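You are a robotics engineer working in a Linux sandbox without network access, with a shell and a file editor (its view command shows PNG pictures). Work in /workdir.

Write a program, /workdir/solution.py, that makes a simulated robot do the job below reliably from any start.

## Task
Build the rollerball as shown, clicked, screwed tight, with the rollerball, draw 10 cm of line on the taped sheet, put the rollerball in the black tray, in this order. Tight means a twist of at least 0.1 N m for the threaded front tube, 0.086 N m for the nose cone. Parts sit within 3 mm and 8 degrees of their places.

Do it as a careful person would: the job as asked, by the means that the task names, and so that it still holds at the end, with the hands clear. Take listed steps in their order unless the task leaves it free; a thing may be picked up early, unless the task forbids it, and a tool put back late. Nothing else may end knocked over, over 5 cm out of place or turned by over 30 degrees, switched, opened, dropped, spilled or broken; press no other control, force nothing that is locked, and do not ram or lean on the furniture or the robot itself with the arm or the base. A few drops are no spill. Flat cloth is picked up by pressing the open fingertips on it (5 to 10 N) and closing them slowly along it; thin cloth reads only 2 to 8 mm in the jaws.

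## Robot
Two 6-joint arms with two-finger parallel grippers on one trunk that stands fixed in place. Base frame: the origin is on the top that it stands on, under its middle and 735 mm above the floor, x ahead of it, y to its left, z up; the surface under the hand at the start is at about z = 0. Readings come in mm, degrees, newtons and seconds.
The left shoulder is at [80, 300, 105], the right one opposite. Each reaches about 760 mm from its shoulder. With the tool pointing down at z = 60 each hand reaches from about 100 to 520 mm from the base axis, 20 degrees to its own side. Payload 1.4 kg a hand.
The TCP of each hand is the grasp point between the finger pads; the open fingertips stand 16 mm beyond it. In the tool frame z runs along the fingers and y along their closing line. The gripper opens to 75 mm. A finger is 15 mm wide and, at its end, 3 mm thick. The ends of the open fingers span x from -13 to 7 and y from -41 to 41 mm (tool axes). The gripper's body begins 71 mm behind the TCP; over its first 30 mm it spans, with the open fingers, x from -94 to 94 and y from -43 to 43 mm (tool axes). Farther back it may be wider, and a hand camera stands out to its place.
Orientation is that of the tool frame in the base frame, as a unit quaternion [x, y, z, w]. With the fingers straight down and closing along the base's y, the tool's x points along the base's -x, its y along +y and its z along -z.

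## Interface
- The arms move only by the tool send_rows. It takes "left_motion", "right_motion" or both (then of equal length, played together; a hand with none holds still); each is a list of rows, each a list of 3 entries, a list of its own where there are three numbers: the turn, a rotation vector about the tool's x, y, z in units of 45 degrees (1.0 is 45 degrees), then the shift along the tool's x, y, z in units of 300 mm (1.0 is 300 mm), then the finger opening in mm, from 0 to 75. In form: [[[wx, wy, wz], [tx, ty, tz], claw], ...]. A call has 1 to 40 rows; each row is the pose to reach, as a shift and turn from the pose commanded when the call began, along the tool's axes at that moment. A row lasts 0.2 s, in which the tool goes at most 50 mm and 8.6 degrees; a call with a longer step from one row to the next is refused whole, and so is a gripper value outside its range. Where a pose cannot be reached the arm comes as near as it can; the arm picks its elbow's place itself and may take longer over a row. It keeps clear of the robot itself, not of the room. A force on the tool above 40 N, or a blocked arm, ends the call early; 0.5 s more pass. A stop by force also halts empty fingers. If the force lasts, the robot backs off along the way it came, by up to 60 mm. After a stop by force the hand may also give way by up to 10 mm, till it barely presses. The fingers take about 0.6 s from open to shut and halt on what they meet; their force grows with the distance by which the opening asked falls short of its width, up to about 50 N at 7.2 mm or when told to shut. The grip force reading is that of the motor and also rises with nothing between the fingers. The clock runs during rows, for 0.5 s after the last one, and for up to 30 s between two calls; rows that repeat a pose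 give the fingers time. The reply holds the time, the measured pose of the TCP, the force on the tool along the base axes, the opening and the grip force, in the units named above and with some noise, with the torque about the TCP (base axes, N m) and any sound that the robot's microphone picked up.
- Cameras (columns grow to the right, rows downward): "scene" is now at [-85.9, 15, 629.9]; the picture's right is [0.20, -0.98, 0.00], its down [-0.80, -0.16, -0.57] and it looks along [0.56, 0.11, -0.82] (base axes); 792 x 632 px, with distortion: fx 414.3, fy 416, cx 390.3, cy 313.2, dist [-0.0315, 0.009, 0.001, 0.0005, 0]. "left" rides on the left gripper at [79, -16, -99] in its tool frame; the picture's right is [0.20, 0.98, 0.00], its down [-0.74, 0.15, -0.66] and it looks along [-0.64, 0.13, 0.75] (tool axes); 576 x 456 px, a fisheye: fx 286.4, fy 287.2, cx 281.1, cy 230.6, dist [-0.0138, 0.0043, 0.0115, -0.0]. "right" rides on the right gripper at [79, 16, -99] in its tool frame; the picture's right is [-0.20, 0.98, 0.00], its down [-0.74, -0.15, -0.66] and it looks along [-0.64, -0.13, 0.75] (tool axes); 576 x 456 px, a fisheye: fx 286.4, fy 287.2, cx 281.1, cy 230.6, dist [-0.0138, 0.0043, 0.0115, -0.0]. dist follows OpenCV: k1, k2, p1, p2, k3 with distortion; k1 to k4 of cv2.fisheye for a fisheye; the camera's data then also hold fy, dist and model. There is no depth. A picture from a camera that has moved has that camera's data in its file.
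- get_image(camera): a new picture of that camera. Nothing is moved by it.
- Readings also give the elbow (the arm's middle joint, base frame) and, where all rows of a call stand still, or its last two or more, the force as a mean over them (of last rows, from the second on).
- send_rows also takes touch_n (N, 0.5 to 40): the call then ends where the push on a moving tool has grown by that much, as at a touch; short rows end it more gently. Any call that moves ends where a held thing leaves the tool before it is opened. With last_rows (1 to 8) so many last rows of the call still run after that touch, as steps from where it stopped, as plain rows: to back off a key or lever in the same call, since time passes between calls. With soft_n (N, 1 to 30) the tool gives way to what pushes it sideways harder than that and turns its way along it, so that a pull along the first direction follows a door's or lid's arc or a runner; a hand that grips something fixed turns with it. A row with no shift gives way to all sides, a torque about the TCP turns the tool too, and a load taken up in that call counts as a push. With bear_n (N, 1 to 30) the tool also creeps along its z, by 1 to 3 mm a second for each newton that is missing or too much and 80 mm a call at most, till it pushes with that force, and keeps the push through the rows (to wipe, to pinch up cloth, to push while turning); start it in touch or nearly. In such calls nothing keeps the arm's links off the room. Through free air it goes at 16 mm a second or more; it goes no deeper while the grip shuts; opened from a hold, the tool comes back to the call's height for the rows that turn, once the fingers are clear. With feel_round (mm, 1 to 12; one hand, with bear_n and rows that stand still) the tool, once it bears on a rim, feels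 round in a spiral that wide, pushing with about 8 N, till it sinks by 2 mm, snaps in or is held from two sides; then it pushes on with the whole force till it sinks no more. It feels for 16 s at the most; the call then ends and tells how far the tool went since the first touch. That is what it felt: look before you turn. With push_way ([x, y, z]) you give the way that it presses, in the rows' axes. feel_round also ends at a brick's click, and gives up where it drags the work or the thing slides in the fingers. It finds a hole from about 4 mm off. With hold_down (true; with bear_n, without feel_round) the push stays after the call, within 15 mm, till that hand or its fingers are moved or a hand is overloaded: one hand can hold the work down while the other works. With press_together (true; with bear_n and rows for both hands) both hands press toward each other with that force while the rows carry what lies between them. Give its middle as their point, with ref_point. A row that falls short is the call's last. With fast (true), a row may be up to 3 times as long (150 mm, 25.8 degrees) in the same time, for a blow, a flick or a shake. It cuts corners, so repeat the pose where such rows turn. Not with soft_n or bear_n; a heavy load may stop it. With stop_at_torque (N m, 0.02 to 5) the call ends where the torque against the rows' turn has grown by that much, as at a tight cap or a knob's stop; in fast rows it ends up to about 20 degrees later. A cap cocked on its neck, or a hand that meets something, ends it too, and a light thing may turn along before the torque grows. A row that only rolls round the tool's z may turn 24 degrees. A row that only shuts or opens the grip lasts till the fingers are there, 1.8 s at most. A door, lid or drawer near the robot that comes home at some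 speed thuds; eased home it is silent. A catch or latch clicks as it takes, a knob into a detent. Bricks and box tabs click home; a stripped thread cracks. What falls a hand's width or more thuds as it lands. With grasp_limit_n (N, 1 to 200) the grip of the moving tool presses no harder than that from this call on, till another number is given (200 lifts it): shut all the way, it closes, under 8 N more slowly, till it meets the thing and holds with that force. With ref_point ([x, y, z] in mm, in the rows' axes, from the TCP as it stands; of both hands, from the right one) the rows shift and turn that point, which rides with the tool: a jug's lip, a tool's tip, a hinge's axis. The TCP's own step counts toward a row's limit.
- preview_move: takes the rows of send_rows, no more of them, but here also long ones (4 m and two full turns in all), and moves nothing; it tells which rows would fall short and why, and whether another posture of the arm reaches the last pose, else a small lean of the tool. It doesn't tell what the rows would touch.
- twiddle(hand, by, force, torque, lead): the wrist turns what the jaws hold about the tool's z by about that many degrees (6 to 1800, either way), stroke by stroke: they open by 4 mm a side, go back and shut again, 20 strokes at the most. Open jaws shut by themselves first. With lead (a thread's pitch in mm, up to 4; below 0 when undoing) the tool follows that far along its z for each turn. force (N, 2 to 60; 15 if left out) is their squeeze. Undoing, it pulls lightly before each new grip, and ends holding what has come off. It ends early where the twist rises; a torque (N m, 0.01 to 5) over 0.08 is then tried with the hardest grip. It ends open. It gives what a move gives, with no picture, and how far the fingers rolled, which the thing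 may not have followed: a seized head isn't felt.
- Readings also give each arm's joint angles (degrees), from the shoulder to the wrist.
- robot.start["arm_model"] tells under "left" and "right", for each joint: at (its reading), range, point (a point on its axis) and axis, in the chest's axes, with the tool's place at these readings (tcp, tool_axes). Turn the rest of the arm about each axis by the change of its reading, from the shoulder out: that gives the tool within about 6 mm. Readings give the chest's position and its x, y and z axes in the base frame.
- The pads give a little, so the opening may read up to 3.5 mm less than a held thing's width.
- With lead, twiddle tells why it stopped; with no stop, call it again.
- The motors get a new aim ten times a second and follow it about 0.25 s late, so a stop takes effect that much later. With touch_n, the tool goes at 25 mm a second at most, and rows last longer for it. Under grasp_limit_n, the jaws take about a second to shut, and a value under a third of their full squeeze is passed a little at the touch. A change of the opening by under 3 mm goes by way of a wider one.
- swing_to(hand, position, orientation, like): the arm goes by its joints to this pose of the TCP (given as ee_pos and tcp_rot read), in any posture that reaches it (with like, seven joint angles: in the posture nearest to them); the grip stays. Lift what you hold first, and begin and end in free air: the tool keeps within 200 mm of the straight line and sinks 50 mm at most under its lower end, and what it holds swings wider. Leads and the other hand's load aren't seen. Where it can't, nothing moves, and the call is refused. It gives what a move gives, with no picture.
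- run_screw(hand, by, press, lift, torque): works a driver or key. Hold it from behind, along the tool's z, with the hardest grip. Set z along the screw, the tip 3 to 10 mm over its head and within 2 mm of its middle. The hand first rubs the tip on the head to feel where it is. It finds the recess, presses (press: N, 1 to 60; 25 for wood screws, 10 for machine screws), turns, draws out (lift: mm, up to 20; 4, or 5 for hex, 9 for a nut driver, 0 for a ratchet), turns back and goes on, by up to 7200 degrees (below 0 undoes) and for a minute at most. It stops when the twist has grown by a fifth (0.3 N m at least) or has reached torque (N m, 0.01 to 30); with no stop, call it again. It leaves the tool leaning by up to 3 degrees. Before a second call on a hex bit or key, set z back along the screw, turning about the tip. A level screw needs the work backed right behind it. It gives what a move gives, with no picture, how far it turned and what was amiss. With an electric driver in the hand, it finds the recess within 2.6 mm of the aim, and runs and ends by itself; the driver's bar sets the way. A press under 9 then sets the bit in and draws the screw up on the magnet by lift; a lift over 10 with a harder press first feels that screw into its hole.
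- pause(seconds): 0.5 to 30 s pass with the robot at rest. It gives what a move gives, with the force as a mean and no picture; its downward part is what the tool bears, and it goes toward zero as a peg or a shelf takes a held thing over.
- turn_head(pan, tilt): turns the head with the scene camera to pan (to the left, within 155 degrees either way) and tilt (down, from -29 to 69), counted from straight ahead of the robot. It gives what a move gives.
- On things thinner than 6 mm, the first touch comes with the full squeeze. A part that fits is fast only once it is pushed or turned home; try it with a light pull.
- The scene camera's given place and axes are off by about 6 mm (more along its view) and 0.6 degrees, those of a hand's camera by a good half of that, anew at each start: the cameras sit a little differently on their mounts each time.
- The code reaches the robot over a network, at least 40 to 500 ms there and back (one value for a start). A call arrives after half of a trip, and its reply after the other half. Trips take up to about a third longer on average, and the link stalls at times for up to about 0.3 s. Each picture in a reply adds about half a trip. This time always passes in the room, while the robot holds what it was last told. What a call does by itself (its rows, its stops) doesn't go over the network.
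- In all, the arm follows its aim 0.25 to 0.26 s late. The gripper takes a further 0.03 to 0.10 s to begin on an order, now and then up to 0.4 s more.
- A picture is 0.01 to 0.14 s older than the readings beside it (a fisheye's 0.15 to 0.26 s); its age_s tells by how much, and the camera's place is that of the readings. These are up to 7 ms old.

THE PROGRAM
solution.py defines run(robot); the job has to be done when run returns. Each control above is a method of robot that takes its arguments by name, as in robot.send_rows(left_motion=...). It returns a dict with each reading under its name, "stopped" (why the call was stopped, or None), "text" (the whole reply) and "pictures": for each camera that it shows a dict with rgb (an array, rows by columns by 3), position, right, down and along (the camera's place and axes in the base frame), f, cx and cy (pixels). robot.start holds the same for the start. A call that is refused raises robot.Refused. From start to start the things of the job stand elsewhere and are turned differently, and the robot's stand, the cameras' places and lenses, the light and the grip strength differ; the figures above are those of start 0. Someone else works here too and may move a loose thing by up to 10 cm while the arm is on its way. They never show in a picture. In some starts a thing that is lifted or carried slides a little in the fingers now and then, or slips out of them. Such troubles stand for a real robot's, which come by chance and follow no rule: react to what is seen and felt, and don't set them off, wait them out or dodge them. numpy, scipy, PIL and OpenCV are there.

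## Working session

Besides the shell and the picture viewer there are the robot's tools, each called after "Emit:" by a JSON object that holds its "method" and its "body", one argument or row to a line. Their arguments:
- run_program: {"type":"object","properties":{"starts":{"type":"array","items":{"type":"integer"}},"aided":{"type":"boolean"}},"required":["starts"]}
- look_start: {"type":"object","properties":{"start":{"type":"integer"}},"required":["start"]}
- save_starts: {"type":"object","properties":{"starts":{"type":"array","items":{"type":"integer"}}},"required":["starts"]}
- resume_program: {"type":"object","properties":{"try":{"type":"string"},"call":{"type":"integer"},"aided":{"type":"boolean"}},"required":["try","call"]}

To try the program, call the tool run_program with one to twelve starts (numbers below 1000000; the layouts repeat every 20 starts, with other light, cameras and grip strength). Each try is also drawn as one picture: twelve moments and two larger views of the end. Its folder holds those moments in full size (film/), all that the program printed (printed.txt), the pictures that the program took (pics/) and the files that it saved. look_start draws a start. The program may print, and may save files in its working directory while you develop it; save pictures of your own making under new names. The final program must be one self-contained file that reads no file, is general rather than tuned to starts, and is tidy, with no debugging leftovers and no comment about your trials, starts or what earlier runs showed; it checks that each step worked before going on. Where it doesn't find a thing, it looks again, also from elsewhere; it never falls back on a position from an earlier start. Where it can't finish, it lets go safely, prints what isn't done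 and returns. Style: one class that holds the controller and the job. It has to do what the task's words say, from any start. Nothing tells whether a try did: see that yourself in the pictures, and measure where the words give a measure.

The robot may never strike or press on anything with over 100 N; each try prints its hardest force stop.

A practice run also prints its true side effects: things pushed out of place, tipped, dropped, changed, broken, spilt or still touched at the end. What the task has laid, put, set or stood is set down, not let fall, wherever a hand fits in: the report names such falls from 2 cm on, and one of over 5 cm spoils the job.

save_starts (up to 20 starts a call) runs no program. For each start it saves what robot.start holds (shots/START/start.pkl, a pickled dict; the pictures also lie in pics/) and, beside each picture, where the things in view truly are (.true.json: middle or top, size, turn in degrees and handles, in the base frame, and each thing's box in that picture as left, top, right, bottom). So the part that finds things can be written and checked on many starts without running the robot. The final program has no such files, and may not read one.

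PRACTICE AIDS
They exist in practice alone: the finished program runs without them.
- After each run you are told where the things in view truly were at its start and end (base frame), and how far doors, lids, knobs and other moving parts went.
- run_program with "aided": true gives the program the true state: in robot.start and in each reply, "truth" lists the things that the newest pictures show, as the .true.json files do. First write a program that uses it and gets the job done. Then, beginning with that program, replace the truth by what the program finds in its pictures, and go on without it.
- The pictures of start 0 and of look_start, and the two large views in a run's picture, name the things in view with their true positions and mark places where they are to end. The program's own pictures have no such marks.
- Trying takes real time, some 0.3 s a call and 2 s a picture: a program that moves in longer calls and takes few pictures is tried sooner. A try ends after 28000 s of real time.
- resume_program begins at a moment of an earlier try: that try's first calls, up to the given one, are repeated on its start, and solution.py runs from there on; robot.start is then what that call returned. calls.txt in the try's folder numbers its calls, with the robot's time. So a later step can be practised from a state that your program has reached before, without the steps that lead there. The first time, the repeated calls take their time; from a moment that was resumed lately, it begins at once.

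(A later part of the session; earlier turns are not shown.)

Emit:
{"method": "run_program", "body": {
  "starts": [313,316,318,300,305,312,307,308,301,303,319,306],
  "aided": true
}}

```text
start 313: the program ran to its end; ended at 1190 s after 523 calls; force stops 0; side effects: none; picture: runs/032_start313/film.png
truly, at the start (base frame, mm): brass balance weight middle [343.0, 254.0, 36.0], turned -78.0 degrees; red band middle [315.0, 383.0, 29.0], turned -78.0 degrees; black grip sleeve middle [385.0, 308.0, 39.0], turned -78.0 degrees; white ring middle [324.0, 340.0, 29.0], turned -78.0 degrees; ink refill middle [366.0, 394.0, 68.0], turned -78.0 degrees; threaded front tube middle [375.0, 351.0, 52.0], turned -78.0 degrees; nose cone middle [270.0, 227.0, 7.0], turned -47.0 degrees; rollerball middle [220.0, 110.0, 54.0], turned -90.0 degrees; taped sheet middle [240.0, -25.0, 0.0], its own corners [[152.0, 37.0, 0.0], [152.0, -87.0, 0.0], [328.0, -87.0, 0.0], [328.0, 37.0, 0.0]], 100% lying open; tray top [372.0, 58.0, 4.0], turned -91.0 degrees; flask cap middle [370.0, -310.0, 8.0], turned -90.0 degrees; pen parts board middle [355.0, 324.0, 18.0], turned -78.0 degrees; square water flask middle [370.0, -380.0, 31.0], turned -90.0 degrees; leaflet middle [557.0, 186.0, 133.0], turned -85.0 degrees; medium blue brush middle [273.0, -202.0, 18.0], turned -90.0 degrees; mixing dish middle [370.0, -460.0, 9.0], turned -90.0 degrees
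truly, at the end (base frame, mm): red band middle [220.0, 110.0, 86.0], turned -131.0 degrees; black grip sleeve middle [220.0, 110.0, 115.0], turned -127.0 degrees; white ring middle [220.0, 111.0, 130.0], turned -127.0 degrees; ink refill middle [220.0, 110.0, 101.0], turned -111.0 degrees; threaded front tube middle [220.0, 110.0, 114.0], turned -155.0 degrees; nose cone middle [270.0, 227.0, 7.0], turned -47.0 degrees; rollerball middle [220.0, 110.0, 54.0], turned -92.0 degrees; taped sheet middle [240.0, -25.0, 0.0], its own corners [[152.0, 37.0, 0.0], [152.0, -87.0, 0.0], [328.0, -87.0, 0.0], [328.0, 37.0, 0.0]], 100% lying open; flask cap middle [370.0, -310.0, 8.0], turned -90.0 degrees; square water flask middle [370.0, -380.0, 31.0], turned -90.0 degrees; medium blue brush middle [273.0, -202.0, 18.0], turned -90.0 degrees; mixing dish middle [370.0, -460.0, 9.0], turned -90.0 degrees; leaflet middle [594.0, -395.0, 133.0], turned -90.0 degrees; thin red brush middle [273.0, -166.0, 17.0], turned -90.0 degrees; paint caddy middle [225.0, -390.0, 14.0], turned -90.0 degrees; brush rest middle [253.0, -165.0, 9.0], turned -90.0 degrees
Trouble: the nose cone is not where it was expected.
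NOTE recover nose cone c 253 fit 68 
Trouble: the nose cone was not found.
NOTE recover nose cone c 334 fit 336 
Trouble: the nose cone was not found.
NOTE recover nose cone c 407 fit 620 
Trouble: the nose cone was not found.
NOTE recover nose cone c 484 fit 886 
Trouble: the nose cone was not found.
Not done: fitting the nose cone, drawing the line, putting the rollerball in the tray.
calls 524 pics 139 t 1189.5 cpu 361 real 3172

start 316: the program ran to its end; ended at 1097 s after 567 calls; force stops 0; side effects: none; picture: runs/032_start316/film.png
truly, at the start (base frame, mm): brass balance weight middle [317.0, 194.0, 36.0], turned -66.0 degrees; red band middle [265.0, 315.0, 29.0], turned -66.0 degrees; black grip sleeve middle [347.0, 255.0, 39.0], turned -66.0 degrees; white ring middle [282.0, 274.0, 29.0], turned -66.0 degrees; ink refill middle [312.0, 335.0, 68.0], turned -66.0 degrees; threaded front tube middle [330.0, 295.0, 52.0], turned -66.0 degrees; nose cone middle [312.0, 228.0, 39.0], turned 56.0 degrees; rollerball middle [270.0, 110.0, 54.0], turned -90.0 degrees; taped sheet middle [290.0, -25.0, 0.0], its own corners [[202.0, 37.0, 0.0], [202.0, -87.0, 0.0], [378.0, -87.0, 0.0], [378.0, 37.0, 0.0]], 100% lying open; tray top [450.0, 8.0, 4.0], turned -88.0 degrees; flask cap middle [420.0, -310.0, 8.0], turned -90.0 degrees; square water flask middle [420.0, -380.0, 31.0], turned -90.0 degrees; pen parts board middle [315.0, 265.0, 18.0], turned -66.0 degrees; medium blue brush middle [323.0, -202.0, 18.0], turned -90.0 degrees; paint caddy middle [275.0, -390.0, 14.0], turned -90.0 degrees; thin red brush middle [323.0, -166.0, 17.0], turned -90.0 degrees
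truly, at the end (base frame, mm): red band middle [271.0, 110.0, 86.0], turned -108.0 degrees; black grip sleeve middle [270.0, 110.0, 115.0], turned -98.0 degrees; white ring middle [270.0, 111.0, 130.0], turned -100.0 degrees; ink refill middle [270.0, 110.0, 101.0], turned -108.0 degrees; threaded front tube middle [270.0, 110.0, 114.0], turned -137.0 degrees; nose cone middle [312.0, 228.0, 39.0], turned 56.0 degrees; rollerball middle [270.0, 110.0, 54.0], turned -90.0 degrees; taped sheet middle [290.0, -25.0, 0.0], its own corners [[202.0, 37.0, 0.0], [202.0, -87.0, 0.0], [378.0, -87.0, 0.0], [378.0, 37.0, 0.0]], 100% lying open; tray top [450.0, 8.0, 4.0], turned -88.0 degrees; flask cap middle [420.0, -310.0, 8.0], turned -90.0 degrees; square water flask middle [420.0, -380.0, 31.0], turned -90.0 degrees; medium blue brush middle [323.0, -202.0, 18.0], turned -90.0 degrees; paint caddy middle [275.0, -390.0, 14.0], turned -90.0 degrees; thin red brush middle [323.0, -166.0, 17.0], turned -90.0 degrees; pen parts board middle [315.0, 265.0, 18.0], turned -66.0 degrees; mixing dish middle [420.0, -460.0, 9.0], turned -90.0 degrees
Trouble: the nose cone is not where it was expected.
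NOTE recover nose cone c 314 fit 82 
Trouble: the nose cone was not found.
NOTE recover nose cone c 395 fit 348 
Trouble: the nose cone was not found.
NOTE recover nose cone c 474 fit 614 
Trouble: the nose cone was not found.
NOTE recover nose cone c 545 fit 890 
Trouble: the hand did not get to its place.
Not done: fitting the nose cone, drawing the line, putting the rollerball in the tray.
calls 568 pics 146 t 1097.2 cpu 352 real 3031

start 318: the program ran to its end; ended at 664 s after 414 calls; force stops 0; side effects: none; picture: runs/032_start318/film.png
truly, at the start (base frame, mm): brass balance weight middle [332.0, 330.0, 36.0], turned -56.0 degrees; red band middle [259.0, 439.0, 29.0], turned -56.0 degrees; black grip sleeve middle [351.0, 395.0, 39.0], turned -56.0 degrees; white ring middle [298.0, 400.0, 29.0], turned -88.0 degrees; ink refill middle [302.0, 468.0, 68.0], turned -56.0 degrees; threaded front tube middle [327.0, 432.0, 52.0], turned -56.0 degrees; nose cone middle [308.0, 366.0, 39.0], turned -56.0 degrees; rollerball middle [270.0, 210.0, 54.0], turned -90.0 degrees; taped sheet middle [290.0, 75.0, 0.0], its own corners [[202.0, 137.0, 0.0], [202.0, 13.0, 0.0], [378.0, 13.0, 0.0], [378.0, 137.0, 0.0]], 100% lying open; tray top [456.0, 161.0, 4.0], turned -79.0 degrees; square water flask middle [420.0, -280.0, 31.0], turned -90.0 degrees; mixing dish middle [420.0, -360.0, 9.0], turned -90.0 degrees; flask cap middle [420.0, -210.0, 8.0], turned -90.0 degrees; paint caddy middle [275.0, -290.0, 14.0], turned -90.0 degrees; pen parts board middle [317.0, 399.0, 18.0], turned -56.0 degrees; black tray middle [456.0, 161.0, 8.0], turned -79.0 degrees
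truly, at the end (base frame, mm): red band middle [464.0, 140.0, 14.0], turned 11.0 degrees; black grip sleeve middle [470.0, 111.0, 14.0], turned 11.0 degrees; white ring middle [472.0, 96.0, 14.0], turned -169.0 degrees; threaded front tube middle [469.0, 112.0, 14.0], turned -169.0 degrees; nose cone middle [475.0, 81.0, 14.0], turned -169.0 degrees; rollerball middle [458.0, 171.0, 14.0], turned 11.0 degrees; taped sheet middle [290.0, 75.0, 0.0], its own corners [[202.0, 137.0, 0.0], [202.0, 13.0, 0.0], [378.0, 13.0, 0.0], [378.0, 137.0, 0.0]], 100% lying open; tray top [456.0, 161.0, 4.0], turned -79.0 degrees; square water flask middle [420.0, -280.0, 31.0], turned -90.0 degrees; mixing dish middle [420.0, -360.0, 9.0], turned -90.0 degrees; flask cap middle [420.0, -210.0, 8.0], turned -90.0 degrees; paint caddy middle [275.0, -290.0, 14.0], turned -90.0 degrees; black tray middle [456.0, 161.0, 8.0], turned -79.0 degrees; medium blue brush middle [327.0, -108.0, 19.0], turned -90.0 degrees; leaflet middle [644.0, -295.0, 133.0], turned -90.0 degrees; leaflet middle [633.0, 234.0, 133.0], turned -92.0 degrees
Trouble: the white ring is not where it was expected.
NOTE recover white ring c 229 fit 56 
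NOTE  -> [339. 397.  25.] S ([328.0, 398.0, 29.0], 0, -88.0)
line 108
The job is done.
calls 415 pics 77 t 663.9 cpu 85 real 2548

start 300: the program ran to its end; ended at 611 s after 371 calls; force stops 0; side effects: none; picture: runs/032_start300/film.png
truly, at the start (base frame, mm): brass balance weight middle [238.0, 306.0, 36.0], turned -120.0 degrees; red band middle [304.0, 419.0, 29.0], turned -120.0 degrees; black grip sleeve middle [305.0, 317.0, 39.0], turned -120.0 degrees; white ring middle [282.0, 381.0, 29.0], turned -120.0 degrees; ink refill middle [349.0, 393.0, 68.0], turned -120.0 degrees; threaded front tube middle [327.0, 355.0, 52.0], turned -120.0 degrees; nose cone middle [260.0, 344.0, 39.0], turned -120.0 degrees; rollerball middle [270.0, 160.0, 54.0], turned -90.0 degrees; taped sheet middle [290.0, 25.0, 0.0], its own corners [[202.0, 87.0, 0.0], [202.0, -37.0, 0.0], [378.0, -37.0, 0.0], [378.0, 87.0, 0.0]], 100% lying open; tray top [421.0, 91.0, 4.0], turned -92.0 degrees; square water flask middle [420.0, -330.0, 31.0], turned -90.0 degrees; flask cap middle [420.0, -260.0, 8.0], turned -90.0 degrees; pen parts board middle [293.0, 349.0, 18.0], turned -120.0 degrees; mixing dish middle [420.0, -410.0, 9.0], turned -90.0 degrees; paint caddy middle [275.0, -340.0, 14.0], turned -90.0 degrees; leaflet middle [585.0, 228.0, 133.0], turned -91.0 degrees
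truly, at the end (base frame, mm): red band middle [421.0, 86.0, 14.0], turned 179.0 degrees; black grip sleeve middle [421.0, 57.0, 15.0], turned 179.0 degrees; white ring middle [420.0, 42.0, 14.0], turned 179.0 degrees; threaded front tube middle [421.0, 58.0, 14.0], turned 178.0 degrees; nose cone middle [420.0, 27.0, 14.0], turned -1.0 degrees; rollerball middle [422.0, 119.0, 14.0], turned 179.0 degrees; taped sheet middle [290.0, 25.0, 0.0], its own corners [[202.0, 87.0, 0.0], [202.0, -37.0, 0.0], [378.0, -37.0, 0.0], [378.0, 87.0, 0.0]], 100% lying open; tray top [421.0, 91.0, 4.0], turned -92.0 degrees; square water flask middle [420.0, -330.0, 31.0], turned -90.0 degrees; flask cap middle [420.0, -260.0, 8.0], turned -90.0 degrees; mixing dish middle [420.0, -410.0, 9.0], turned -90.0 degrees; paint caddy middle [275.0, -340.0, 14.0], turned -90.0 degrees; medium blue brush middle [323.0, -152.0, 18.0], turned -90.0 degrees; black tray middle [421.0, 91.0, 8.0], turned -92.0 degrees; leaflet middle [585.0, 228.0, 133.0], turned -91.0 degrees; thin red brush middle [323.0, -116.0, 17.0], turned -90.0 degrees
line 126
The job is done.
calls 372 pics 66 t 611.5 cpu 57 real 2519

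start 305: the program ran to its end; ended at 624 s after 387 calls; force stops 0; side effects: none; picture: runs/032_start305/film.png
truly, at the start (base frame, mm): brass balance weight middle [243.0, 267.0, 36.0], turned -82.0 degrees; red band middle [225.0, 398.0, 29.0], turned -82.0 degrees; black grip sleeve middle [289.0, 318.0, 39.0], turned -82.0 degrees; white ring middle [231.0, 354.0, 29.0], turned -82.0 degrees; ink refill middle [277.0, 405.0, 68.0], turned -82.0 degrees; threaded front tube middle [283.0, 361.0, 52.0], turned -82.0 degrees; nose cone middle [237.0, 310.0, 39.0], turned -82.0 degrees; rollerball middle [270.0, 160.0, 54.0], turned -90.0 degrees; taped sheet middle [290.0, 25.0, 0.0], its own corners [[202.0, 87.0, 0.0], [202.0, -37.0, 0.0], [378.0, -37.0, 0.0], [378.0, 87.0, 0.0]], 100% lying open; tray top [381.0, 246.0, 4.0], turned 94.0 degrees; square water flask middle [420.0, -330.0, 31.0], turned -90.0 degrees; black tray middle [381.0, 246.0, 8.0], turned 94.0 degrees; flask cap middle [420.0, -260.0, 8.0], turned -90.0 degrees; mixing dish middle [420.0, -410.0, 9.0], turned -90.0 degrees; paint caddy middle [275.0, -340.0, 14.0], turned -90.0 degrees; pen parts board middle [260.0, 336.0, 18.0], turned -82.0 degrees
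truly, at the end (base frame, mm): red band middle [380.0, 246.0, 14.0], turned -176.0 degrees; black grip sleeve middle [381.0, 217.0, 14.0], turned -176.0 degrees; white ring middle [383.0, 202.0, 14.0], turned -176.0 degrees; threaded front tube middle [382.0, 218.0, 14.0], turned -176.0 degrees; nose cone middle [383.0, 187.0, 14.0], turned -176.0 degrees; rollerball middle [378.0, 279.0, 14.0], turned -176.0 degrees; taped sheet middle [290.0, 25.0, 0.0], its own corners [[202.0, 87.0, 0.0], [202.0, -37.0, 0.0], [378.0, -37.0, 0.0], [378.0, 87.0, 0.0]], 100% lying open; tray top [381.0, 246.0, 4.0], turned 94.0 degrees; square water flask middle [420.0, -330.0, 31.0], turned -90.0 degrees; flask cap middle [420.0, -260.0, 8.0], turned -90.0 degrees; mixing dish middle [420.0, -410.0, 9.0], turned -90.0 degrees; paint caddy middle [275.0, -340.0, 14.0], turned -90.0 degrees; medium blue brush middle [323.0, -152.0, 18.0], turned -90.0 degrees; black tray middle [381.0, 246.0, 8.0], turned 94.0 degrees; thin red brush middle [323.0, -116.0, 17.0], turned -90.0 degrees; brush rest middle [303.0, -115.0, 9.0], turned -90.0 degrees
line 114
The job is done.
calls 388 pics 65 t 623.7 cpu 56 real 2545

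start 312: the program ran to its end; ended at 610 s after 370 calls; force stops 0; side effects: none; picture: runs/032_start312/film.png
truly, at the start (base frame, mm): brass balance weight middle [281.0, 253.0, 36.0], turned -72.0 degrees; red band middle [240.0, 378.0, 29.0], turned -72.0 degrees; black grip sleeve middle [316.0, 311.0, 39.0], turned -72.0 degrees; white ring middle [253.0, 336.0, 29.0], turned -72.0 degrees; ink refill middle [289.0, 394.0, 68.0], turned -72.0 degrees; threaded front tube middle [303.0, 352.0, 52.0], turned -72.0 degrees; nose cone middle [267.0, 294.0, 39.0], turned -72.0 degrees; rollerball middle [220.0, 110.0, 54.0], turned -90.0 degrees; taped sheet middle [240.0, -25.0, 0.0], its own corners [[152.0, 37.0, 0.0], [152.0, -87.0, 0.0], [328.0, -87.0, 0.0], [328.0, 37.0, 0.0]], 100% lying open; tray top [422.0, 8.0, 4.0], turned -90.0 degrees; flask cap middle [370.0, -310.0, 8.0], turned -90.0 degrees; square water flask middle [370.0, -380.0, 31.0], turned -90.0 degrees; pen parts board middle [285.0, 323.0, 18.0], turned -72.0 degrees; medium blue brush middle [273.0, -202.0, 18.0], turned -90.0 degrees; mixing dish middle [370.0, -460.0, 9.0], turned -90.0 degrees; leaflet middle [594.0, -395.0, 133.0], turned -90.0 degrees
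truly, at the end (base frame, mm): red band middle [421.0, 15.0, 14.0], turned 180.0 degrees; black grip sleeve middle [420.0, -14.0, 15.0], turned 180.0 degrees; white ring middle [420.0, -29.0, 14.0], turned 180.0 degrees; threaded front tube middle [420.0, -13.0, 14.0], turned 180.0 degrees; nose cone middle [420.0, -44.0, 14.0], turned 180.0 degrees; rollerball middle [420.0, 48.0, 14.0], turned 180.0 degrees; taped sheet middle [240.0, -25.0, 0.0], its own corners [[152.0, 37.0, 0.0], [152.0, -87.0, 0.0], [328.0, -87.0, 0.0], [328.0, 37.0, 0.0]], 100% lying open; tray top [422.0, 8.0, 4.0], turned -90.0 degrees; flask cap middle [370.0, -310.0, 8.0], turned -90.0 degrees; square water flask middle [370.0, -380.0, 31.0], turned -90.0 degrees; medium blue brush middle [273.0, -202.0, 18.0], turned -90.0 degrees; mixing dish middle [370.0, -460.0, 9.0], turned -90.0 degrees; leaflet middle [594.0, -395.0, 133.0], turned -90.0 degrees; thin red brush middle [273.0, -166.0, 17.0], turned -90.0 degrees; paint caddy middle [225.0, -390.0, 14.0], turned -90.0 degrees; black tray middle [422.0, 8.0, 8.0], turned -90.0 degrees
line 128
The job is done.
calls 371 pics 66 t 610.4 cpu 57 real 2701

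start 307: the program ran to its end; ended at 406 s after 197 calls; force stops 0; side effects: none; picture: runs/032_start307/film.png
truly, at the start (base frame, mm): brass balance weight middle [309.0, 268.0, 36.0], turned -102.0 degrees; red band middle [337.0, 397.0, 29.0], turned -102.0 degrees; black grip sleeve middle [369.0, 300.0, 39.0], turned -102.0 degrees; white ring middle [327.0, 354.0, 29.0], turned -102.0 degrees; ink refill middle [388.0, 386.0, 68.0], turned -102.0 degrees; threaded front tube middle [378.0, 343.0, 52.0], turned -102.0 degrees; nose cone middle [318.0, 311.0, 39.0], turned -102.0 degrees; rollerball middle [220.0, 110.0, 54.0], turned -90.0 degrees; taped sheet middle [240.0, -25.0, 0.0], its own corners [[152.0, 37.0, 0.0], [152.0, -87.0, 0.0], [328.0, -87.0, 0.0], [328.0, 37.0, 0.0]], 100% lying open; tray top [413.0, -5.0, 4.0], turned -96.0 degrees; flask cap middle [370.0, -310.0, 8.0], turned -90.0 degrees; pen parts board middle [348.0, 327.0, 18.0], turned -102.0 degrees; square water flask middle [370.0, -380.0, 31.0], turned -90.0 degrees; leaflet middle [574.0, 198.0, 133.0], turned -90.0 degrees; medium blue brush middle [273.0, -202.0, 18.0], turned -90.0 degrees; mixing dish middle [370.0, -460.0, 9.0], turned -90.0 degrees
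truly, at the end (base frame, mm): brass balance weight middle [220.0, 110.0, 88.0], turned -153.0 degrees; black grip sleeve middle [369.0, 300.0, 39.0], turned -102.0 degrees; white ring middle [327.0, 354.0, 29.0], turned -102.0 degrees; ink refill middle [220.0, 110.0, 101.0], turned 146.0 degrees; threaded front tube middle [378.0, 343.0, 52.0], turned -102.0 degrees; nose cone middle [318.0, 311.0, 39.0], turned -102.0 degrees; rollerball middle [220.0, 110.0, 54.0], turned -90.0 degrees; taped sheet middle [240.0, -25.0, 0.0], its own corners [[152.0, 37.0, 0.0], [152.0, -87.0, 0.0], [328.0, -87.0, 0.0], [328.0, 37.0, 0.0]], 100% lying open; tray top [413.0, -5.0, 4.0], turned -96.0 degrees; flask cap middle [370.0, -310.0, 8.0], turned -90.0 degrees; square water flask middle [370.0, -380.0, 31.0], turned -90.0 degrees; medium blue brush middle [273.0, -202.0, 18.0], turned -90.0 degrees; mixing dish middle [370.0, -460.0, 9.0], turned -90.0 degrees; leaflet middle [594.0, -395.0, 133.0], turned -90.0 degrees; thin red brush middle [273.0, -166.0, 17.0], turned -90.0 degrees; thick black brush middle [273.0, -130.0, 19.0], turned -90.0 degrees
Trouble: the arm has no room for a step.
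NOTE recover red band c 110 fit 32 
Trouble: the red band was not found.
NOTE recover red band c 133 fit 51 
Trouble: the red band was not found.
NOTE recover red band c 154 fit 68 
Trouble: the red band was not found.
NOTE recover red band c 175 fit 85 
Trouble: the red band was not found.
Not done: fitting the red band, fitting the threaded front tube, fitting the black grip sleeve, fitting the white ring, fitting the nose cone, drawing the line, putting the rollerball in the tray.
calls 198 pics 67 t 405.5 cpu 90 real 1097

start 308: the program ran to its end; ended at 754 s after 401 calls; force stops 1, the hardest at 40 N; side effects: none; picture: runs/032_start308/film.png
truly, at the start (base frame, mm): brass balance weight middle [318.0, 253.0, 36.0], turned -97.0 degrees; red band middle [334.0, 384.0, 29.0], turned -97.0 degrees; black grip sleeve middle [375.0, 290.0, 39.0], turned -97.0 degrees; white ring middle [329.0, 340.0, 29.0], turned -97.0 degrees; ink refill middle [386.0, 377.0, 68.0], turned -97.0 degrees; threaded front tube middle [380.0, 334.0, 52.0], turned -97.0 degrees; nose cone middle [323.0, 296.0, 39.0], turned -97.0 degrees; rollerball middle [220.0, 110.0, 54.0], turned -90.0 degrees; taped sheet middle [240.0, -25.0, 0.0], its own corners [[152.0, 37.0, 0.0], [152.0, -87.0, 0.0], [328.0, -87.0, 0.0], [328.0, 37.0, 0.0]], 100% lying open; tray top [399.0, 48.0, 4.0], turned -85.0 degrees; flask cap middle [370.0, -310.0, 8.0], turned -90.0 degrees; pen parts board middle [352.0, 315.0, 18.0], turned -97.0 degrees; square water flask middle [370.0, -380.0, 31.0], turned -90.0 degrees; medium blue brush middle [273.0, -202.0, 18.0], turned -90.0 degrees; mixing dish middle [370.0, -460.0, 9.0], turned -90.0 degrees; leaflet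 middle [594.0, -395.0, 133.0], turned -90.0 degrees
truly, at the end (base frame, mm): red band middle [398.0, 59.0, 14.0], turned -174.0 degrees; black grip sleeve middle [401.0, 30.0, 14.0], turned -174.0 degrees; white ring middle [402.0, 15.0, 14.0], turned -174.0 degrees; threaded front tube middle [401.0, 31.0, 14.0], turned -173.0 degrees; nose cone middle [404.0, 0.0, 14.0], turned -171.0 degrees; rollerball middle [395.0, 91.0, 14.0], turned -174.0 degrees; taped sheet middle [240.0, -25.0, 0.0], its own corners [[152.0, 37.0, 0.0], [152.0, -87.0, 0.0], [328.0, -87.0, 0.0], [328.0, 37.0, 0.0]], 100% lying open; tray top [399.0, 48.0, 4.0], turned -85.0 degrees; flask cap middle [370.0, -310.0, 8.0], turned -90.0 degrees; square water flask middle [370.0, -380.0, 31.0], turned -90.0 degrees; medium blue brush middle [273.0, -202.0, 18.0], turned -90.0 degrees; mixing dish middle [370.0, -460.0, 9.0], turned -90.0 degrees; leaflet middle [594.0, -395.0, 133.0], turned -90.0 degrees; black tray middle [399.0, 48.0, 8.0], turned -85.0 degrees; thin red brush middle [273.0, -166.0, 17.0], turned -90.0 degrees; paint caddy middle [225.0, -390.0, 14.0], turned -90.0 degrees
line 114
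The job is done.
calls 402 pics 65 t 753.7 cpu 57 real 2959

start 301: the program ran to its end; ended at 634 s after 373 calls; force stops 0; side effects: none; picture: runs/032_start301/film.png
truly, at the start (base frame, mm): brass balance weight middle [361.0, 309.0, 36.0], turned -89.0 degrees; red band middle [360.0, 441.0, 29.0], turned -89.0 degrees; black grip sleeve middle [413.0, 354.0, 39.0], turned -89.0 degrees; white ring middle [360.0, 397.0, 29.0], turned -89.0 degrees; ink refill middle [412.0, 442.0, 68.0], turned -89.0 degrees; threaded front tube middle [412.0, 398.0, 52.0], turned -89.0 degrees; nose cone middle [361.0, 353.0, 39.0], turned -89.0 degrees; rollerball middle [270.0, 160.0, 54.0], turned -90.0 degrees; taped sheet middle [290.0, 25.0, 0.0], its own corners [[202.0, 87.0, 0.0], [202.0, -37.0, 0.0], [378.0, -37.0, 0.0], [378.0, 87.0, 0.0]], 100% lying open; tray top [430.0, 85.0, 4.0], turned -82.0 degrees; square water flask middle [420.0, -330.0, 31.0], turned -90.0 degrees; flask cap middle [420.0, -260.0, 8.0], turned -90.0 degrees; pen parts board middle [387.0, 375.0, 18.0], turned -89.0 degrees; mixing dish middle [420.0, -410.0, 9.0], turned -90.0 degrees; paint caddy middle [275.0, -340.0, 14.0], turned -90.0 degrees; medium blue brush middle [323.0, -152.0, 18.0], turned -90.0 degrees
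truly, at the end (base frame, mm): red band middle [435.0, 82.0, 14.0], turned -173.0 degrees; black grip sleeve middle [438.0, 54.0, 15.0], turned -173.0 degrees; white ring middle [440.0, 38.0, 15.0], turned -173.0 degrees; threaded front tube middle [438.0, 54.0, 15.0], turned -173.0 degrees; nose cone middle [442.0, 23.0, 15.0], turned -173.0 degrees; rollerball middle [431.0, 115.0, 15.0], turned -173.0 degrees; taped sheet middle [290.0, 25.0, 0.0], its own corners [[202.0, 87.0, 0.0], [202.0, -37.0, 0.0], [378.0, -37.0, 0.0], [378.0, 87.0, 0.0]], 100% lying open; tray top [433.0, 84.0, 4.0], turned -83.0 degrees; square water flask middle [420.0, -330.0, 31.0], turned -90.0 degrees; flask cap middle [420.0, -260.0, 8.0], turned -90.0 degrees; mixing dish middle [420.0, -410.0, 9.0], turned -90.0 degrees; paint caddy middle [275.0, -340.0, 14.0], turned -90.0 degrees; medium blue brush middle [323.0, -152.0, 18.0], turned -90.0 degrees; black tray middle [433.0, 84.0, 8.0], turned -83.0 degrees; thin red brush middle [323.0, -116.0, 17.0], turned -90.0 degrees; brush rest middle [303.0, -115.0, 9.0], turned -90.0 degrees
line 114
The job is done.
calls 374 pics 65 t 633.5 cpu 58 real 2616

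start 303: the program ran to its end; ended at 772 s after 412 calls; force stops 0; side effects: none; picture: runs/032_start303/film.png
truly, at the start (base frame, mm): brass balance weight middle [239.0, 289.0, 36.0], turned -119.0 degrees; red band middle [304.0, 404.0, 29.0], turned -119.0 degrees; black grip sleeve middle [306.0, 302.0, 39.0], turned -119.0 degrees; white ring middle [282.0, 366.0, 29.0], turned -119.0 degrees; ink refill middle [349.0, 379.0, 68.0], turned -119.0 degrees; threaded front tube middle [328.0, 341.0, 52.0], turned -119.0 degrees; nose cone middle [261.0, 327.0, 39.0], turned -119.0 degrees; rollerball middle [270.0, 160.0, 54.0], turned -90.0 degrees; taped sheet middle [290.0, 25.0, 0.0], its own corners [[202.0, 87.0, 0.0], [202.0, -37.0, 0.0], [378.0, -37.0, 0.0], [378.0, 87.0, 0.0]], 100% lying open; tray top [453.0, 102.0, 4.0], turned -89.0 degrees; square water flask middle [420.0, -330.0, 31.0], turned -90.0 degrees; flask cap middle [420.0, -260.0, 8.0], turned -90.0 degrees; pen parts board middle [294.0, 334.0, 18.0], turned -119.0 degrees; mixing dish middle [420.0, -410.0, 9.0], turned -90.0 degrees; paint caddy middle [275.0, -340.0, 14.0], turned -90.0 degrees; medium blue brush middle [323.0, -152.0, 18.0], turned -90.0 degrees
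truly, at the end (base frame, mm): red band middle [450.0, 103.0, 14.0], turned -179.0 degrees; black grip sleeve middle [450.0, 74.0, 14.0], turned -179.0 degrees; white ring middle [450.0, 59.0, 15.0], turned -179.0 degrees; threaded front tube middle [450.0, 74.0, 14.0], turned -179.0 degrees; nose cone middle [451.0, 44.0, 14.0], turned 179.0 degrees; rollerball middle [449.0, 135.0, 14.0], turned -179.0 degrees; taped sheet middle [290.0, 25.0, 0.0], its own corners [[202.0, 87.0, 0.0], [202.0, -37.0, 0.0], [378.0, -37.0, 0.0], [378.0, 87.0, 0.0]], 100% lying open; tray top [453.0, 102.0, 4.0], turned -89.0 degrees; square water flask middle [420.0, -330.0, 31.0], turned -90.0 degrees; flask cap middle [420.0, -260.0, 8.0], turned -90.0 degrees; mixing dish middle [420.0, -410.0, 9.0], turned -90.0 degrees; paint caddy middle [275.0, -340.0, 14.0], turned -90.0 degrees; medium blue brush middle [323.0, -152.0, 18.0], turned -90.0 degrees; black tray middle [453.0, 102.0, 8.0], turned -89.0 degrees; thin red brush middle [323.0, -116.0, 17.0], turned -90.0 degrees; brush rest middle [303.0, -115.0, 9.0], turned -90.0 degrees
line 114
The job is done.
calls 413 pics 75 t 771.9 cpu 64 real 2888

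start 319: the program ran to its end; ended at 1304 s after 753 calls; force stops 0; side effects: none; picture: runs/032_start319/film.png
truly, at the start (base frame, mm): brass balance weight middle [177.0, 444.0, 36.0], turned -124.0 degrees; red band middle [251.0, 554.0, 29.0], turned -124.0 degrees; black grip sleeve middle [244.0, 452.0, 39.0], turned -124.0 degrees; white ring middle [226.0, 517.0, 29.0], turned -124.0 degrees; ink refill middle [294.0, 524.0, 68.0], turned -124.0 degrees; threaded front tube middle [269.0, 488.0, 52.0], turned -124.0 degrees; nose cone middle [201.0, 481.0, 39.0], turned -124.0 degrees; rollerball middle [270.0, 360.0, 54.0], turned -90.0 degrees; taped sheet middle [290.0, 225.0, 0.0], its own corners [[202.0, 287.0, 0.0], [202.0, 163.0, 0.0], [378.0, 163.0, 0.0], [378.0, 287.0, 0.0]], 100% lying open; tray top [458.0, 268.0, 4.0], turned -88.0 degrees; mixing dish middle [420.0, -210.0, 9.0], turned -90.0 degrees; pen parts board middle [235.0, 484.0, 18.0], turned -124.0 degrees; square water flask middle [420.0, -130.0, 31.0], turned -90.0 degrees; paint caddy middle [275.0, -140.0, 14.0], turned -90.0 degrees; flask cap middle [420.0, -60.0, 8.0], turned -90.0 degrees; leaflet middle [644.0, -145.0, 133.0], turned -90.0 degrees
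truly, at the end (base frame, mm): red band middle [297.0, 219.0, 11.0], turned 160.0 degrees; black grip sleeve middle [284.0, 193.0, 10.0], turned 158.0 degrees; white ring middle [278.0, 179.0, 10.0], turned 159.0 degrees; threaded front tube middle [285.0, 194.0, 10.0], turned -28.0 degrees; nose cone middle [272.0, 166.0, 10.0], turned -26.0 degrees; rollerball middle [311.0, 249.0, 11.0], turned 156.0 degrees; taped sheet middle [290.0, 225.0, 0.0], its own corners [[202.0, 287.0, 0.0], [202.0, 163.0, 0.0], [378.0, 163.0, 0.0], [378.0, 287.0, 0.0]], 100% lying open; tray top [458.0, 268.0, 4.0], turned -88.0 degrees; mixing dish middle [420.0, -210.0, 9.0], turned -90.0 degrees; square water flask middle [420.0, -130.0, 31.0], turned -90.0 degrees; thick black brush middle [326.0, 117.0, 19.0], turned -90.0 degrees; thin red brush middle [324.0, 82.0, 18.0], turned -90.0 degrees; paint caddy middle [275.0, -140.0, 14.0], turned -90.0 degrees; black tray middle [458.0, 268.0, 8.0], turned -88.0 degrees; brush rest middle [304.0, 82.0, 9.0], turned -90.0 degrees; medium blue brush middle [324.0, 46.0, 19.0], turned -90.0 degrees
Trouble: the board is not where it was.
NOTE recover red band c 91 fit 33 
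NOTE  -> [255. 552.  28.] S ([251.0, 554.0, 29.0], 0, -124.0)
Trouble: the rollerball could not be gripped in a way that serves.
NOTE recover rollerball c 424 fit 91 
NOTE  -> [299. 215.  10.] -113 ([311.0, 248.0, 11.0], 91, 156.0)
Trouble: the rollerball could not be gripped in a way that serves.
NOTE recover rollerball c 507 fit 113 
NOTE  -> [311. 214.  10.] -83 ([306.0, 250.0, 11.0], 91, -174.0)
Trouble: the rollerball could not be gripped in a way that serves.
NOTE recover rollerball c 589 fit 134 
NOTE  -> [309. 217.  10.] -84 ([305.0, 252.0, 11.0], 91, -174.0)
Trouble: the rollerball could not be gripped in a way that serves.
NOTE recover rollerball c 676 fit 154 
NOTE  -> [300. 215.  10.] -114 ([312.0, 249.0, 11.0], 91, 156.0)
Trouble: the rollerball could not be gripped in a way that serves.
Not done: drawing the line, putting the rollerball in the tray.
calls 754 pics 136 t 1303.5 cpu 163 real 4715

start 306: the program ran to its end; ended at 596 s after 374 calls; force stops 0; side effects: none; picture: runs/032_start306/film.png
truly, at the start (base frame, mm): brass balance weight middle [256.0, 262.0, 36.0], turned -119.0 degrees; red band middle [321.0, 377.0, 29.0], turned -119.0 degrees; black grip sleeve middle [323.0, 275.0, 39.0], turned -119.0 degrees; white ring middle [299.0, 339.0, 29.0], turned -119.0 degrees; ink refill middle [366.0, 351.0, 68.0], turned -119.0 degrees; threaded front tube middle [344.0, 313.0, 52.0], turned -119.0 degrees; nose cone middle [277.0, 300.0, 39.0], turned -119.0 degrees; rollerball middle [270.0, 110.0, 54.0], turned -90.0 degrees; taped sheet middle [290.0, -25.0, 0.0], its own corners [[202.0, 37.0, 0.0], [202.0, -87.0, 0.0], [378.0, -87.0, 0.0], [378.0, 37.0, 0.0]], 100% lying open; tray top [470.0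, -32.0, 4.0], turned -92.0 degrees; flask cap middle [420.0, -310.0, 8.0], turned -90.0 degrees; square water flask middle [420.0, -380.0, 31.0], turned -90.0 degrees; pen parts board middle [311.0, 307.0, 18.0], turned -119.0 degrees; medium blue brush middle [323.0, -202.0, 18.0], turned -90.0 degrees; paint caddy middle [275.0, -390.0, 14.0], turned -90.0 degrees; thin red brush middle [323.0, -166.0, 17.0], turned -90.0 degrees
truly, at the end (base frame, mm): red band middle [463.0, -33.0, 14.0], turned 177.0 degrees; black grip sleeve middle [461.0, -62.0, 15.0], turned 177.0 degrees; white ring middle [460.0, -78.0, 15.0], turned 177.0 degrees; threaded front tube middle [461.0, -62.0, 14.0], turned 177.0 degrees; nose cone middle [460.0, -93.0, 15.0], turned 176.0 degrees; rollerball middle [465.0, -1.0, 14.0], turned 177.0 degrees; taped sheet middle [290.0, -25.0, 0.0], its own corners [[202.0, 37.0, 0.0], [202.0, -87.0, 0.0], [378.0, -87.0, 0.0], [378.0, 37.0, 0.0]], 100% lying open; tray top [470.0, -32.0, 4.0], turned -92.0 degrees; flask cap middle [420.0, -310.0, 8.0], turned -90.0 degrees; square water flask middle [420.0, -380.0, 31.0], turned -90.0 degrees; medium blue brush middle [323.0, -202.0, 18.0], turned -90.0 degrees; paint caddy middle [275.0, -390.0, 14.0], turned -90.0 degrees; thin red brush middle [323.0, -166.0, 17.0], turned -90.0 degrees; mixing dish middle [420.0, -460.0, 9.0], turned -90.0 degrees; brush rest middle [303.0, -165.0, 9.0], turned -90.0 degrees; thick black brush middle [323.0, -130.0, 19.0], turned -90.0 degrees
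line 126
The job is done.
calls 375 pics 67 t 595.9 cpu 58 real 2468
```

```bash
cd /workdir/runs; for s in 313 316 307; do echo == $s; grep -v "^  fit\|held\|tight" 032_start$s/out.txt | sed 's/array//g; s/np.float64//g' | awk '/Trouble/{f++} f>=1 && f<=1' | cut -c1-210 | head -24; done
```

```text
== 313
Trouble: the nose cone is not where it was expected.
NOTE recover nose cone c 253 fit 68 
  inspect  cone [345. 295.  24.] S -0.1 [([0.16, 0.15, 0.98, 1.  ]), ([0.14, 0.15, 1.04, 1.  ])]
  tray [383.1   68.41   1.03] 92.56048879578258 0.659591555595398
  votes [(([275., 232.,  14.]), (0.72)), (([268., 233.,   6.]), (0.71)), (([273., 237.,  14.]), (0.58)), (([339., 248.,   8.]), (0.28))]
  inspect  cone [278. 239.  10.] -125 0.06 [([0.31, 0.21, 0.58, 1.  ]), ([0.42, 0.21, 0.85, 1.  ])]
  inspect  cone [271. 233.   1.] S -0.08 [([0.26, 0.27, 0.56, 1.  ]), ([0.33, 0.28, 0.89, 1.  ])]
  votes [(([338., 249.,  10.]), (0.28)), (([378., 370.,  27.]), (0.28)), (([303., 392.,  33.]), (0.17)), (([316., 384.,  33.]), (0.13))]
  inspect  cone [340. 237.  10.] 19 0.0 [([0.23, 0.19, 0.94, 1.  ]), ([0.23, 0.19, 0.94, 1.  ])]
  inspect  cone [345. 245.  24.] S -0.15 [([0.17, 0.26, 1.33, 1.  ]), ([0.23, 0.19, 0.94, 1.  ])]
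  votes [(([260., 236.,   5.]), (0.59)), (([373., 321.,  33.]), (0.33)), (([378., 370.,  27.]), (0.28)), (([303., 392.,  33.]), (0.17))]
  inspect  cone [275. 240.  10.] -121 0.0 [([0.29, 0.23, 0.78, 1.  ]), ([0.41, 0.26, 0.8 , 1.  ])]
  inspect  cone [266. 229.   1.] S -0.14 [([0.21, 0.31, 0.74, 1.  ]), ([0.31, 0.29, 0.73, 1.  ])]
  votes [(([375., 312.,  37.]), (0.39)), (([381., 326.,  33.]), (0.32)), (([378., 373.,  26.]), (0.28)), (([305., 372.,  37.]), (0.13))]
  inspect  cone [341. 302.  39.] -5 -0.07 [([0.2 , 0.15, 0.56, 1.  ]), ([0.14, 0.13, 0.73, 1.  ])]
  inspect  cone [380. 308.  24.] S -0.15 [([0.16, 0.2 , 1.26, 1.  ]), ([0.17, 0.18, 0.97, 1.  ])]
  votes [(([381., 326.,  33.]), (0.32)), (([378., 373.,  26.]), (0.28)), (([238.,  55.,   8.]), (0.16)), (([240.,  42.,  14.]), (0.16))]
  inspect  cone [378. 307.  24.] S -0.17 [([0.15, 0.19, 1.4 , 1.  ]), ([0.15, 0.2 , 0.84, 1.  ])]
  inspect  cone [351. 298.  36.] 78 -0.19 [([0.15, 0.21, 0.85, 1.  ]), ([0.06, 0.19, 0.82, 1.  ])]
  votes [(([381., 366.,  26.]), (0.28)), (([314., 396.,  37.]), (0.17)), (([236.,  46.,   8.]), (0.16)), (([241.,  37.,   8.]), (0.16))]
== 316
Trouble: the nose cone is not where it was expected.
NOTE recover nose cone c 314 fit 82 
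  inspect  cone [306. 242.  22.] S -0.13 [([0.19, 0.21, 0.81, 1.  ]), ([0.15, 0.18, 0.91, 1.  ])]
  tray [454.07  24.2   -0.23] 93.18611778804373 0.6376767158508301
  votes [(([314., 241.,  32.]), (0.68)), (([317., 238.,  36.]), (0.67)), (([313., 242.,  27.]), (0.66)), (([317., 248.,  36.]), (0.45))]
  inspect  cone [319. 235.  22.] S 0.02 [([0.29, 0.21, 0.95, 1.  ]), ([0.39, 0.22, 0.61, 1.  ])]
  inspect  cone [319. 239.  22.] S 0.02 [([0.29, 0.22, 0.96, 1.  ]), ([0.38, 0.22, 0.59, 1.  ])]
  inspect  cone [326. 246.  29.] -167 -0.08 [([0.2 , 0.2 , 1.41, 1.  ]), ([0.26, 0.15, 0.67, 1.  ])]
  votes [(([322., 187.,   5.]), (0.26)), (([354., 203.,   6.]), (0.14)), (([297., 218.,   7.]), (0.12)), (([376.,  50.,  13.]), (0.1))]
  inspect  cone [311. 183.   8.] 24 0.0 [([0.2 , 0.18, 0.94, 1.  ]), ([0.2 , 0.18, 0.94, 1.  ])]
  inspect  cone [312. 195.  22.] S -0.17 [([0.1 , 0.18, 1.51, 1.  ]), ([0.2 , 0.18, 0.94, 1.  ])]
  inspect  cone [321. 197.  32.] -4 -0.18 [([0.18, 0.15, 1.97, 1.  ]), ([0.14, 0.14, 1.22, 1.  ])]
  votes [(([325., 237.,  27.]), (0.91)), (([521., 216.,  11.]), (0.24)), (([360., 203.,   9.]), (0.24)), (([527., 215.,  13.]), (0.23))]
  inspect  cone [327. 243.  29.] -170 -0.09 [([0.23, 0.22, 1.34, 1.  ]), ([0.24, 0.18, 0.57, 1.  ])]
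  inspect  cone [318. 240.  22.] S -0.1 [([0.23, 0.28, 1.71, 1.  ]), ([0.36, 0.21, 0.73, 1.  ])]
  inspect  cone [350. 236.  30.] 166 -0.22 [([0.07, 0.16, 1.89, 1.  ]), ([0.14, 0.16, 0.94, 1.  ])]
  votes [(([354., 203.,   6.]), (0.24)), (([355., 197.,  13.]), (0.24)), (([527., 220.,  13.]), (0.23)), (([527., 219.,  13.]), (0.23))]
  votes [(([521., 216.,  11.]), (0.24)), (([527., 216.,  13.]), (0.23)), (([529., 216.,  11.]), (0.23)), (([526., 316.,   5.]), (0.21))]
  votes [(([533., 217.,  13.]), (0.21)), (([528., 322.,  13.]), (0.21)), (([531., 322.,  13.]), (0.21)), (([373.,  50.,  13.]), (0.16))]
== 307
Trouble: the arm has no room for a step.
NOTE recover red band c 110 fit 32 
  tray [411.54  -9.26   0.22] 83.29820402256418 0.6827712655067444
  votes [(([336., 397.,  31.]), (1.44)), (([338., 395.,  31.]), (1.42)), (([337., 391.,  30.]), (1.4))]
  votes []
  votes []
  votes []
```

```bash
cd /workdir/runs; grep -v "tight" 032_start319/out.txt | sed 's/array//g; s/np.float64//g' | grep -A14 "cone \[" | tail -16| cut -c1-200; echo; grep "held rball\|touch\|drawn\|line\|pen share\|tray" 032_start30[0156]/out.txt 032_start318/out.txt | cut -c10-12,21-120
```

```text
   cone [ 0.8  0.4 -0.4] [ 0.7  0.   0.5 -0.1 -1.4 -0. ] 16.6
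  fit83 c364 holder 0.00 rollerball 0.70 slack [ 0.02 -0.04  0.02  0.59 -0.05 -0.33]
  held rball 0.71 0.56 [42.8 -0.  40.5] 52.3 18.7
  held rball 0.67 0.55 [54.   0.   7.7] 90.0 17.3
  held rball 0.64 0.55 [53.5 -0.   8. ] 89.4 17.3
Trouble: the rollerball could not be gripped in a way that serves.
NOTE recover rollerball c 424 fit 91 
  tray [466.01 267.56   0.19] 94.13308475657792 0.6586484313011169
  fit98 c435 rollerball 0.13 slack [-0.27  0.17 -0.18 -0.32  0.63 -0.57]
  fit100 c437 rollerball 0.39 slack [-0.34  0.16 -0.26 -0.59  0.73 -0.66]
  votes [(([321., 252.,   9.]), (0.45)), (([328., 268.,   9.]), (0.0))]
  inspect rball [337. 288.  10.] -114 0.17 [([0.57, 0.31, 0.26, 1.  ]), ([0.54, 0.26, 0.97, 1.  ])]
  inspect rball [337. 289.  10.] -114 0.16 [([0.55, 0.31, 0.3 , 1.  ]), ([0.56, 0.27, 0.98, 1.  ])]
NOTE  -> [299. 215.  10.] -113 ([311.0, 248.0, 11.0], 91, 156.0)
  held rball 0.65 0.56 [54.  -0.   8.9] 89.6 17.3

300:  held rball 0.41 0.41 [43.  -0.  41.9] 49.1 18.9
300:  held rball 0.62 0.52 [ 46.3   0.  -17.2] 120.0 17.4
300:  touch [1.93 1.56 5.4 ] [1.3, 3.5, -1.2]
300:  drawn [3.78 4.29 2.77] [-3.8, 2.9, 3.3]
300:line 126
300:  tray [409.68  83.36   0.1 ] 87.56754255316017 0.6182200908660889
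300:  held rball 0.67 0.53 [ 46.7  -0.  -17.6] 119.9 17.4
300:  tray [411.16  83.3    0.56] 87.99686961714225 0.5849401354789734
300:  in tray [411.59  83.53  10.65]
300:  tray [413.53  82.95  -0.16] 88.25148738122019 0.5334329009056091
300:  pen share 0.6783216783216783
301:  held rball 0.32 0.38 [42.5 -0.  42. ] 49.4 18.6
301:  held rball 0.57 0.42 [ 43.8  -0.  -14.5] 120.3 18.4
301:  touch [3.06 1.87 2.96] [-0.6, 0.0, -1.1]
301:  drawn [ 2.36  6.42 -2.66] [-2.0, 0.0, 4.1]
301:line 114
301:  fit80 c362 tray 0.39 slack [ 0.26 -0.12 -0.12 -0.03 -0.43  0.23]
301:  tray [437.48  81.99   0.43] 94.91165210056887 0.6511223912239075
301:  held rball 0.47 0.46 [ 44.4  -0.  -14.8] 119.8 17.3
301:  tray [440.26  82.12   0.96] 96.57847148202579 0.6058812141418457
301:  in tray [439.68  82.52  15.06]
301:  tray [440.93  87.34   0.11] 96.0243127098291 0.6461635231971741
301:  pen share 0.7057991513437057
305:  held rball 0.32 0.39 [46.2  0.  37.4] 56.4 18.7
305:  held rball 0.61 0.55 [ 46.7  -0.  -16.9] 120.1 18.5
305:  touch [ 1.48  1.58 -1.08] [-0.3, 0.6, -0.9]
305:  drawn [ 2.86  5.15 -6.06] [-2.6, 2.4, 2.9]
305:line 114
305:  tray [370.27 245.42  -0.01] 93.40052423586292 0.5913423895835876
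305:  held rball 0.36 0.35 [ 46.6  -0.  -14.6] 118.9 17.3
305:  tray [369.67 245.36  -0.56] 94.01545749369049 0.6403725147247314
305:  in tray [369.1  245.98  14.43]
305:  tray [369.91 245.51   0.09] 93.58278526806491 0.5952208638191223
305:  pen share 0.7351778656126482
306:  held rball 0.44 0.45 [45.1  0.  35.2] 56.7 18.5
306:  held rball 0.7 0.51 [ 46.4   0.  -18.2] 120.4 17.3
306:  touch [3.92 2.74 5.39] [0.4, 0.3, -0.8]
306:  drawn [5.09 6.23 1.43] [-2.7, 2.8, 3.4]
306:line 126
306:  tray [468.67 -33.36  -0.16] 87.98693731622959 0.6470907926559448
306:  held rball 0.78 0.53 [ 45.2   0.  -18.1] 120.9 17.3
306:  tray [470.19 -33.41   0.83] 87.8460919243672 0.6695903539657593
306:  in tray [470.75 -33.36  26.71]
306:  tray [474.88 -30.19   0.41] 88.00796014607522 0.6471408009529114
306:  pen share 0.807909604519774
318:  tray [467.89 156.74   0.46] 100.17291051514198 0.664081871509552
318:  held rball 0.31 0.42 [42.1 -0.  42.3] 52.1 18.7
318:  held rball 0.42 0.36 [ 46.6  -0.  -17.1] 120.7 19.3
318:  touch [ 2.04  1.53 17.  ] [-0.1, 0.5, -0.8]
318:  drawn [-0.81  7.53 12.04] [-2.4, 1.6, 3.2]
318:line 108
318:  fit163 c403 tray 0.39 slack [ 0.07 -0.21 -0.11  0.07 -0.3   0.12]
318:  tray [465.23 157.32   0.39] 102.23624152327501 0.6198006272315979
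318:  held rball 0.21 0.24 [ 47.   -0.  -19.7] 118.5 17.2
318:  tray [467.48 157.57   1.52] 100.58373013833395 0.5781047940254211
318:  in tray [467.85 157.71  22.52]
318:  tray [468.85 158.4    0.02] 101.19207455652403 0.6659840941429138
318:  pen share 0.5274261603375527
```

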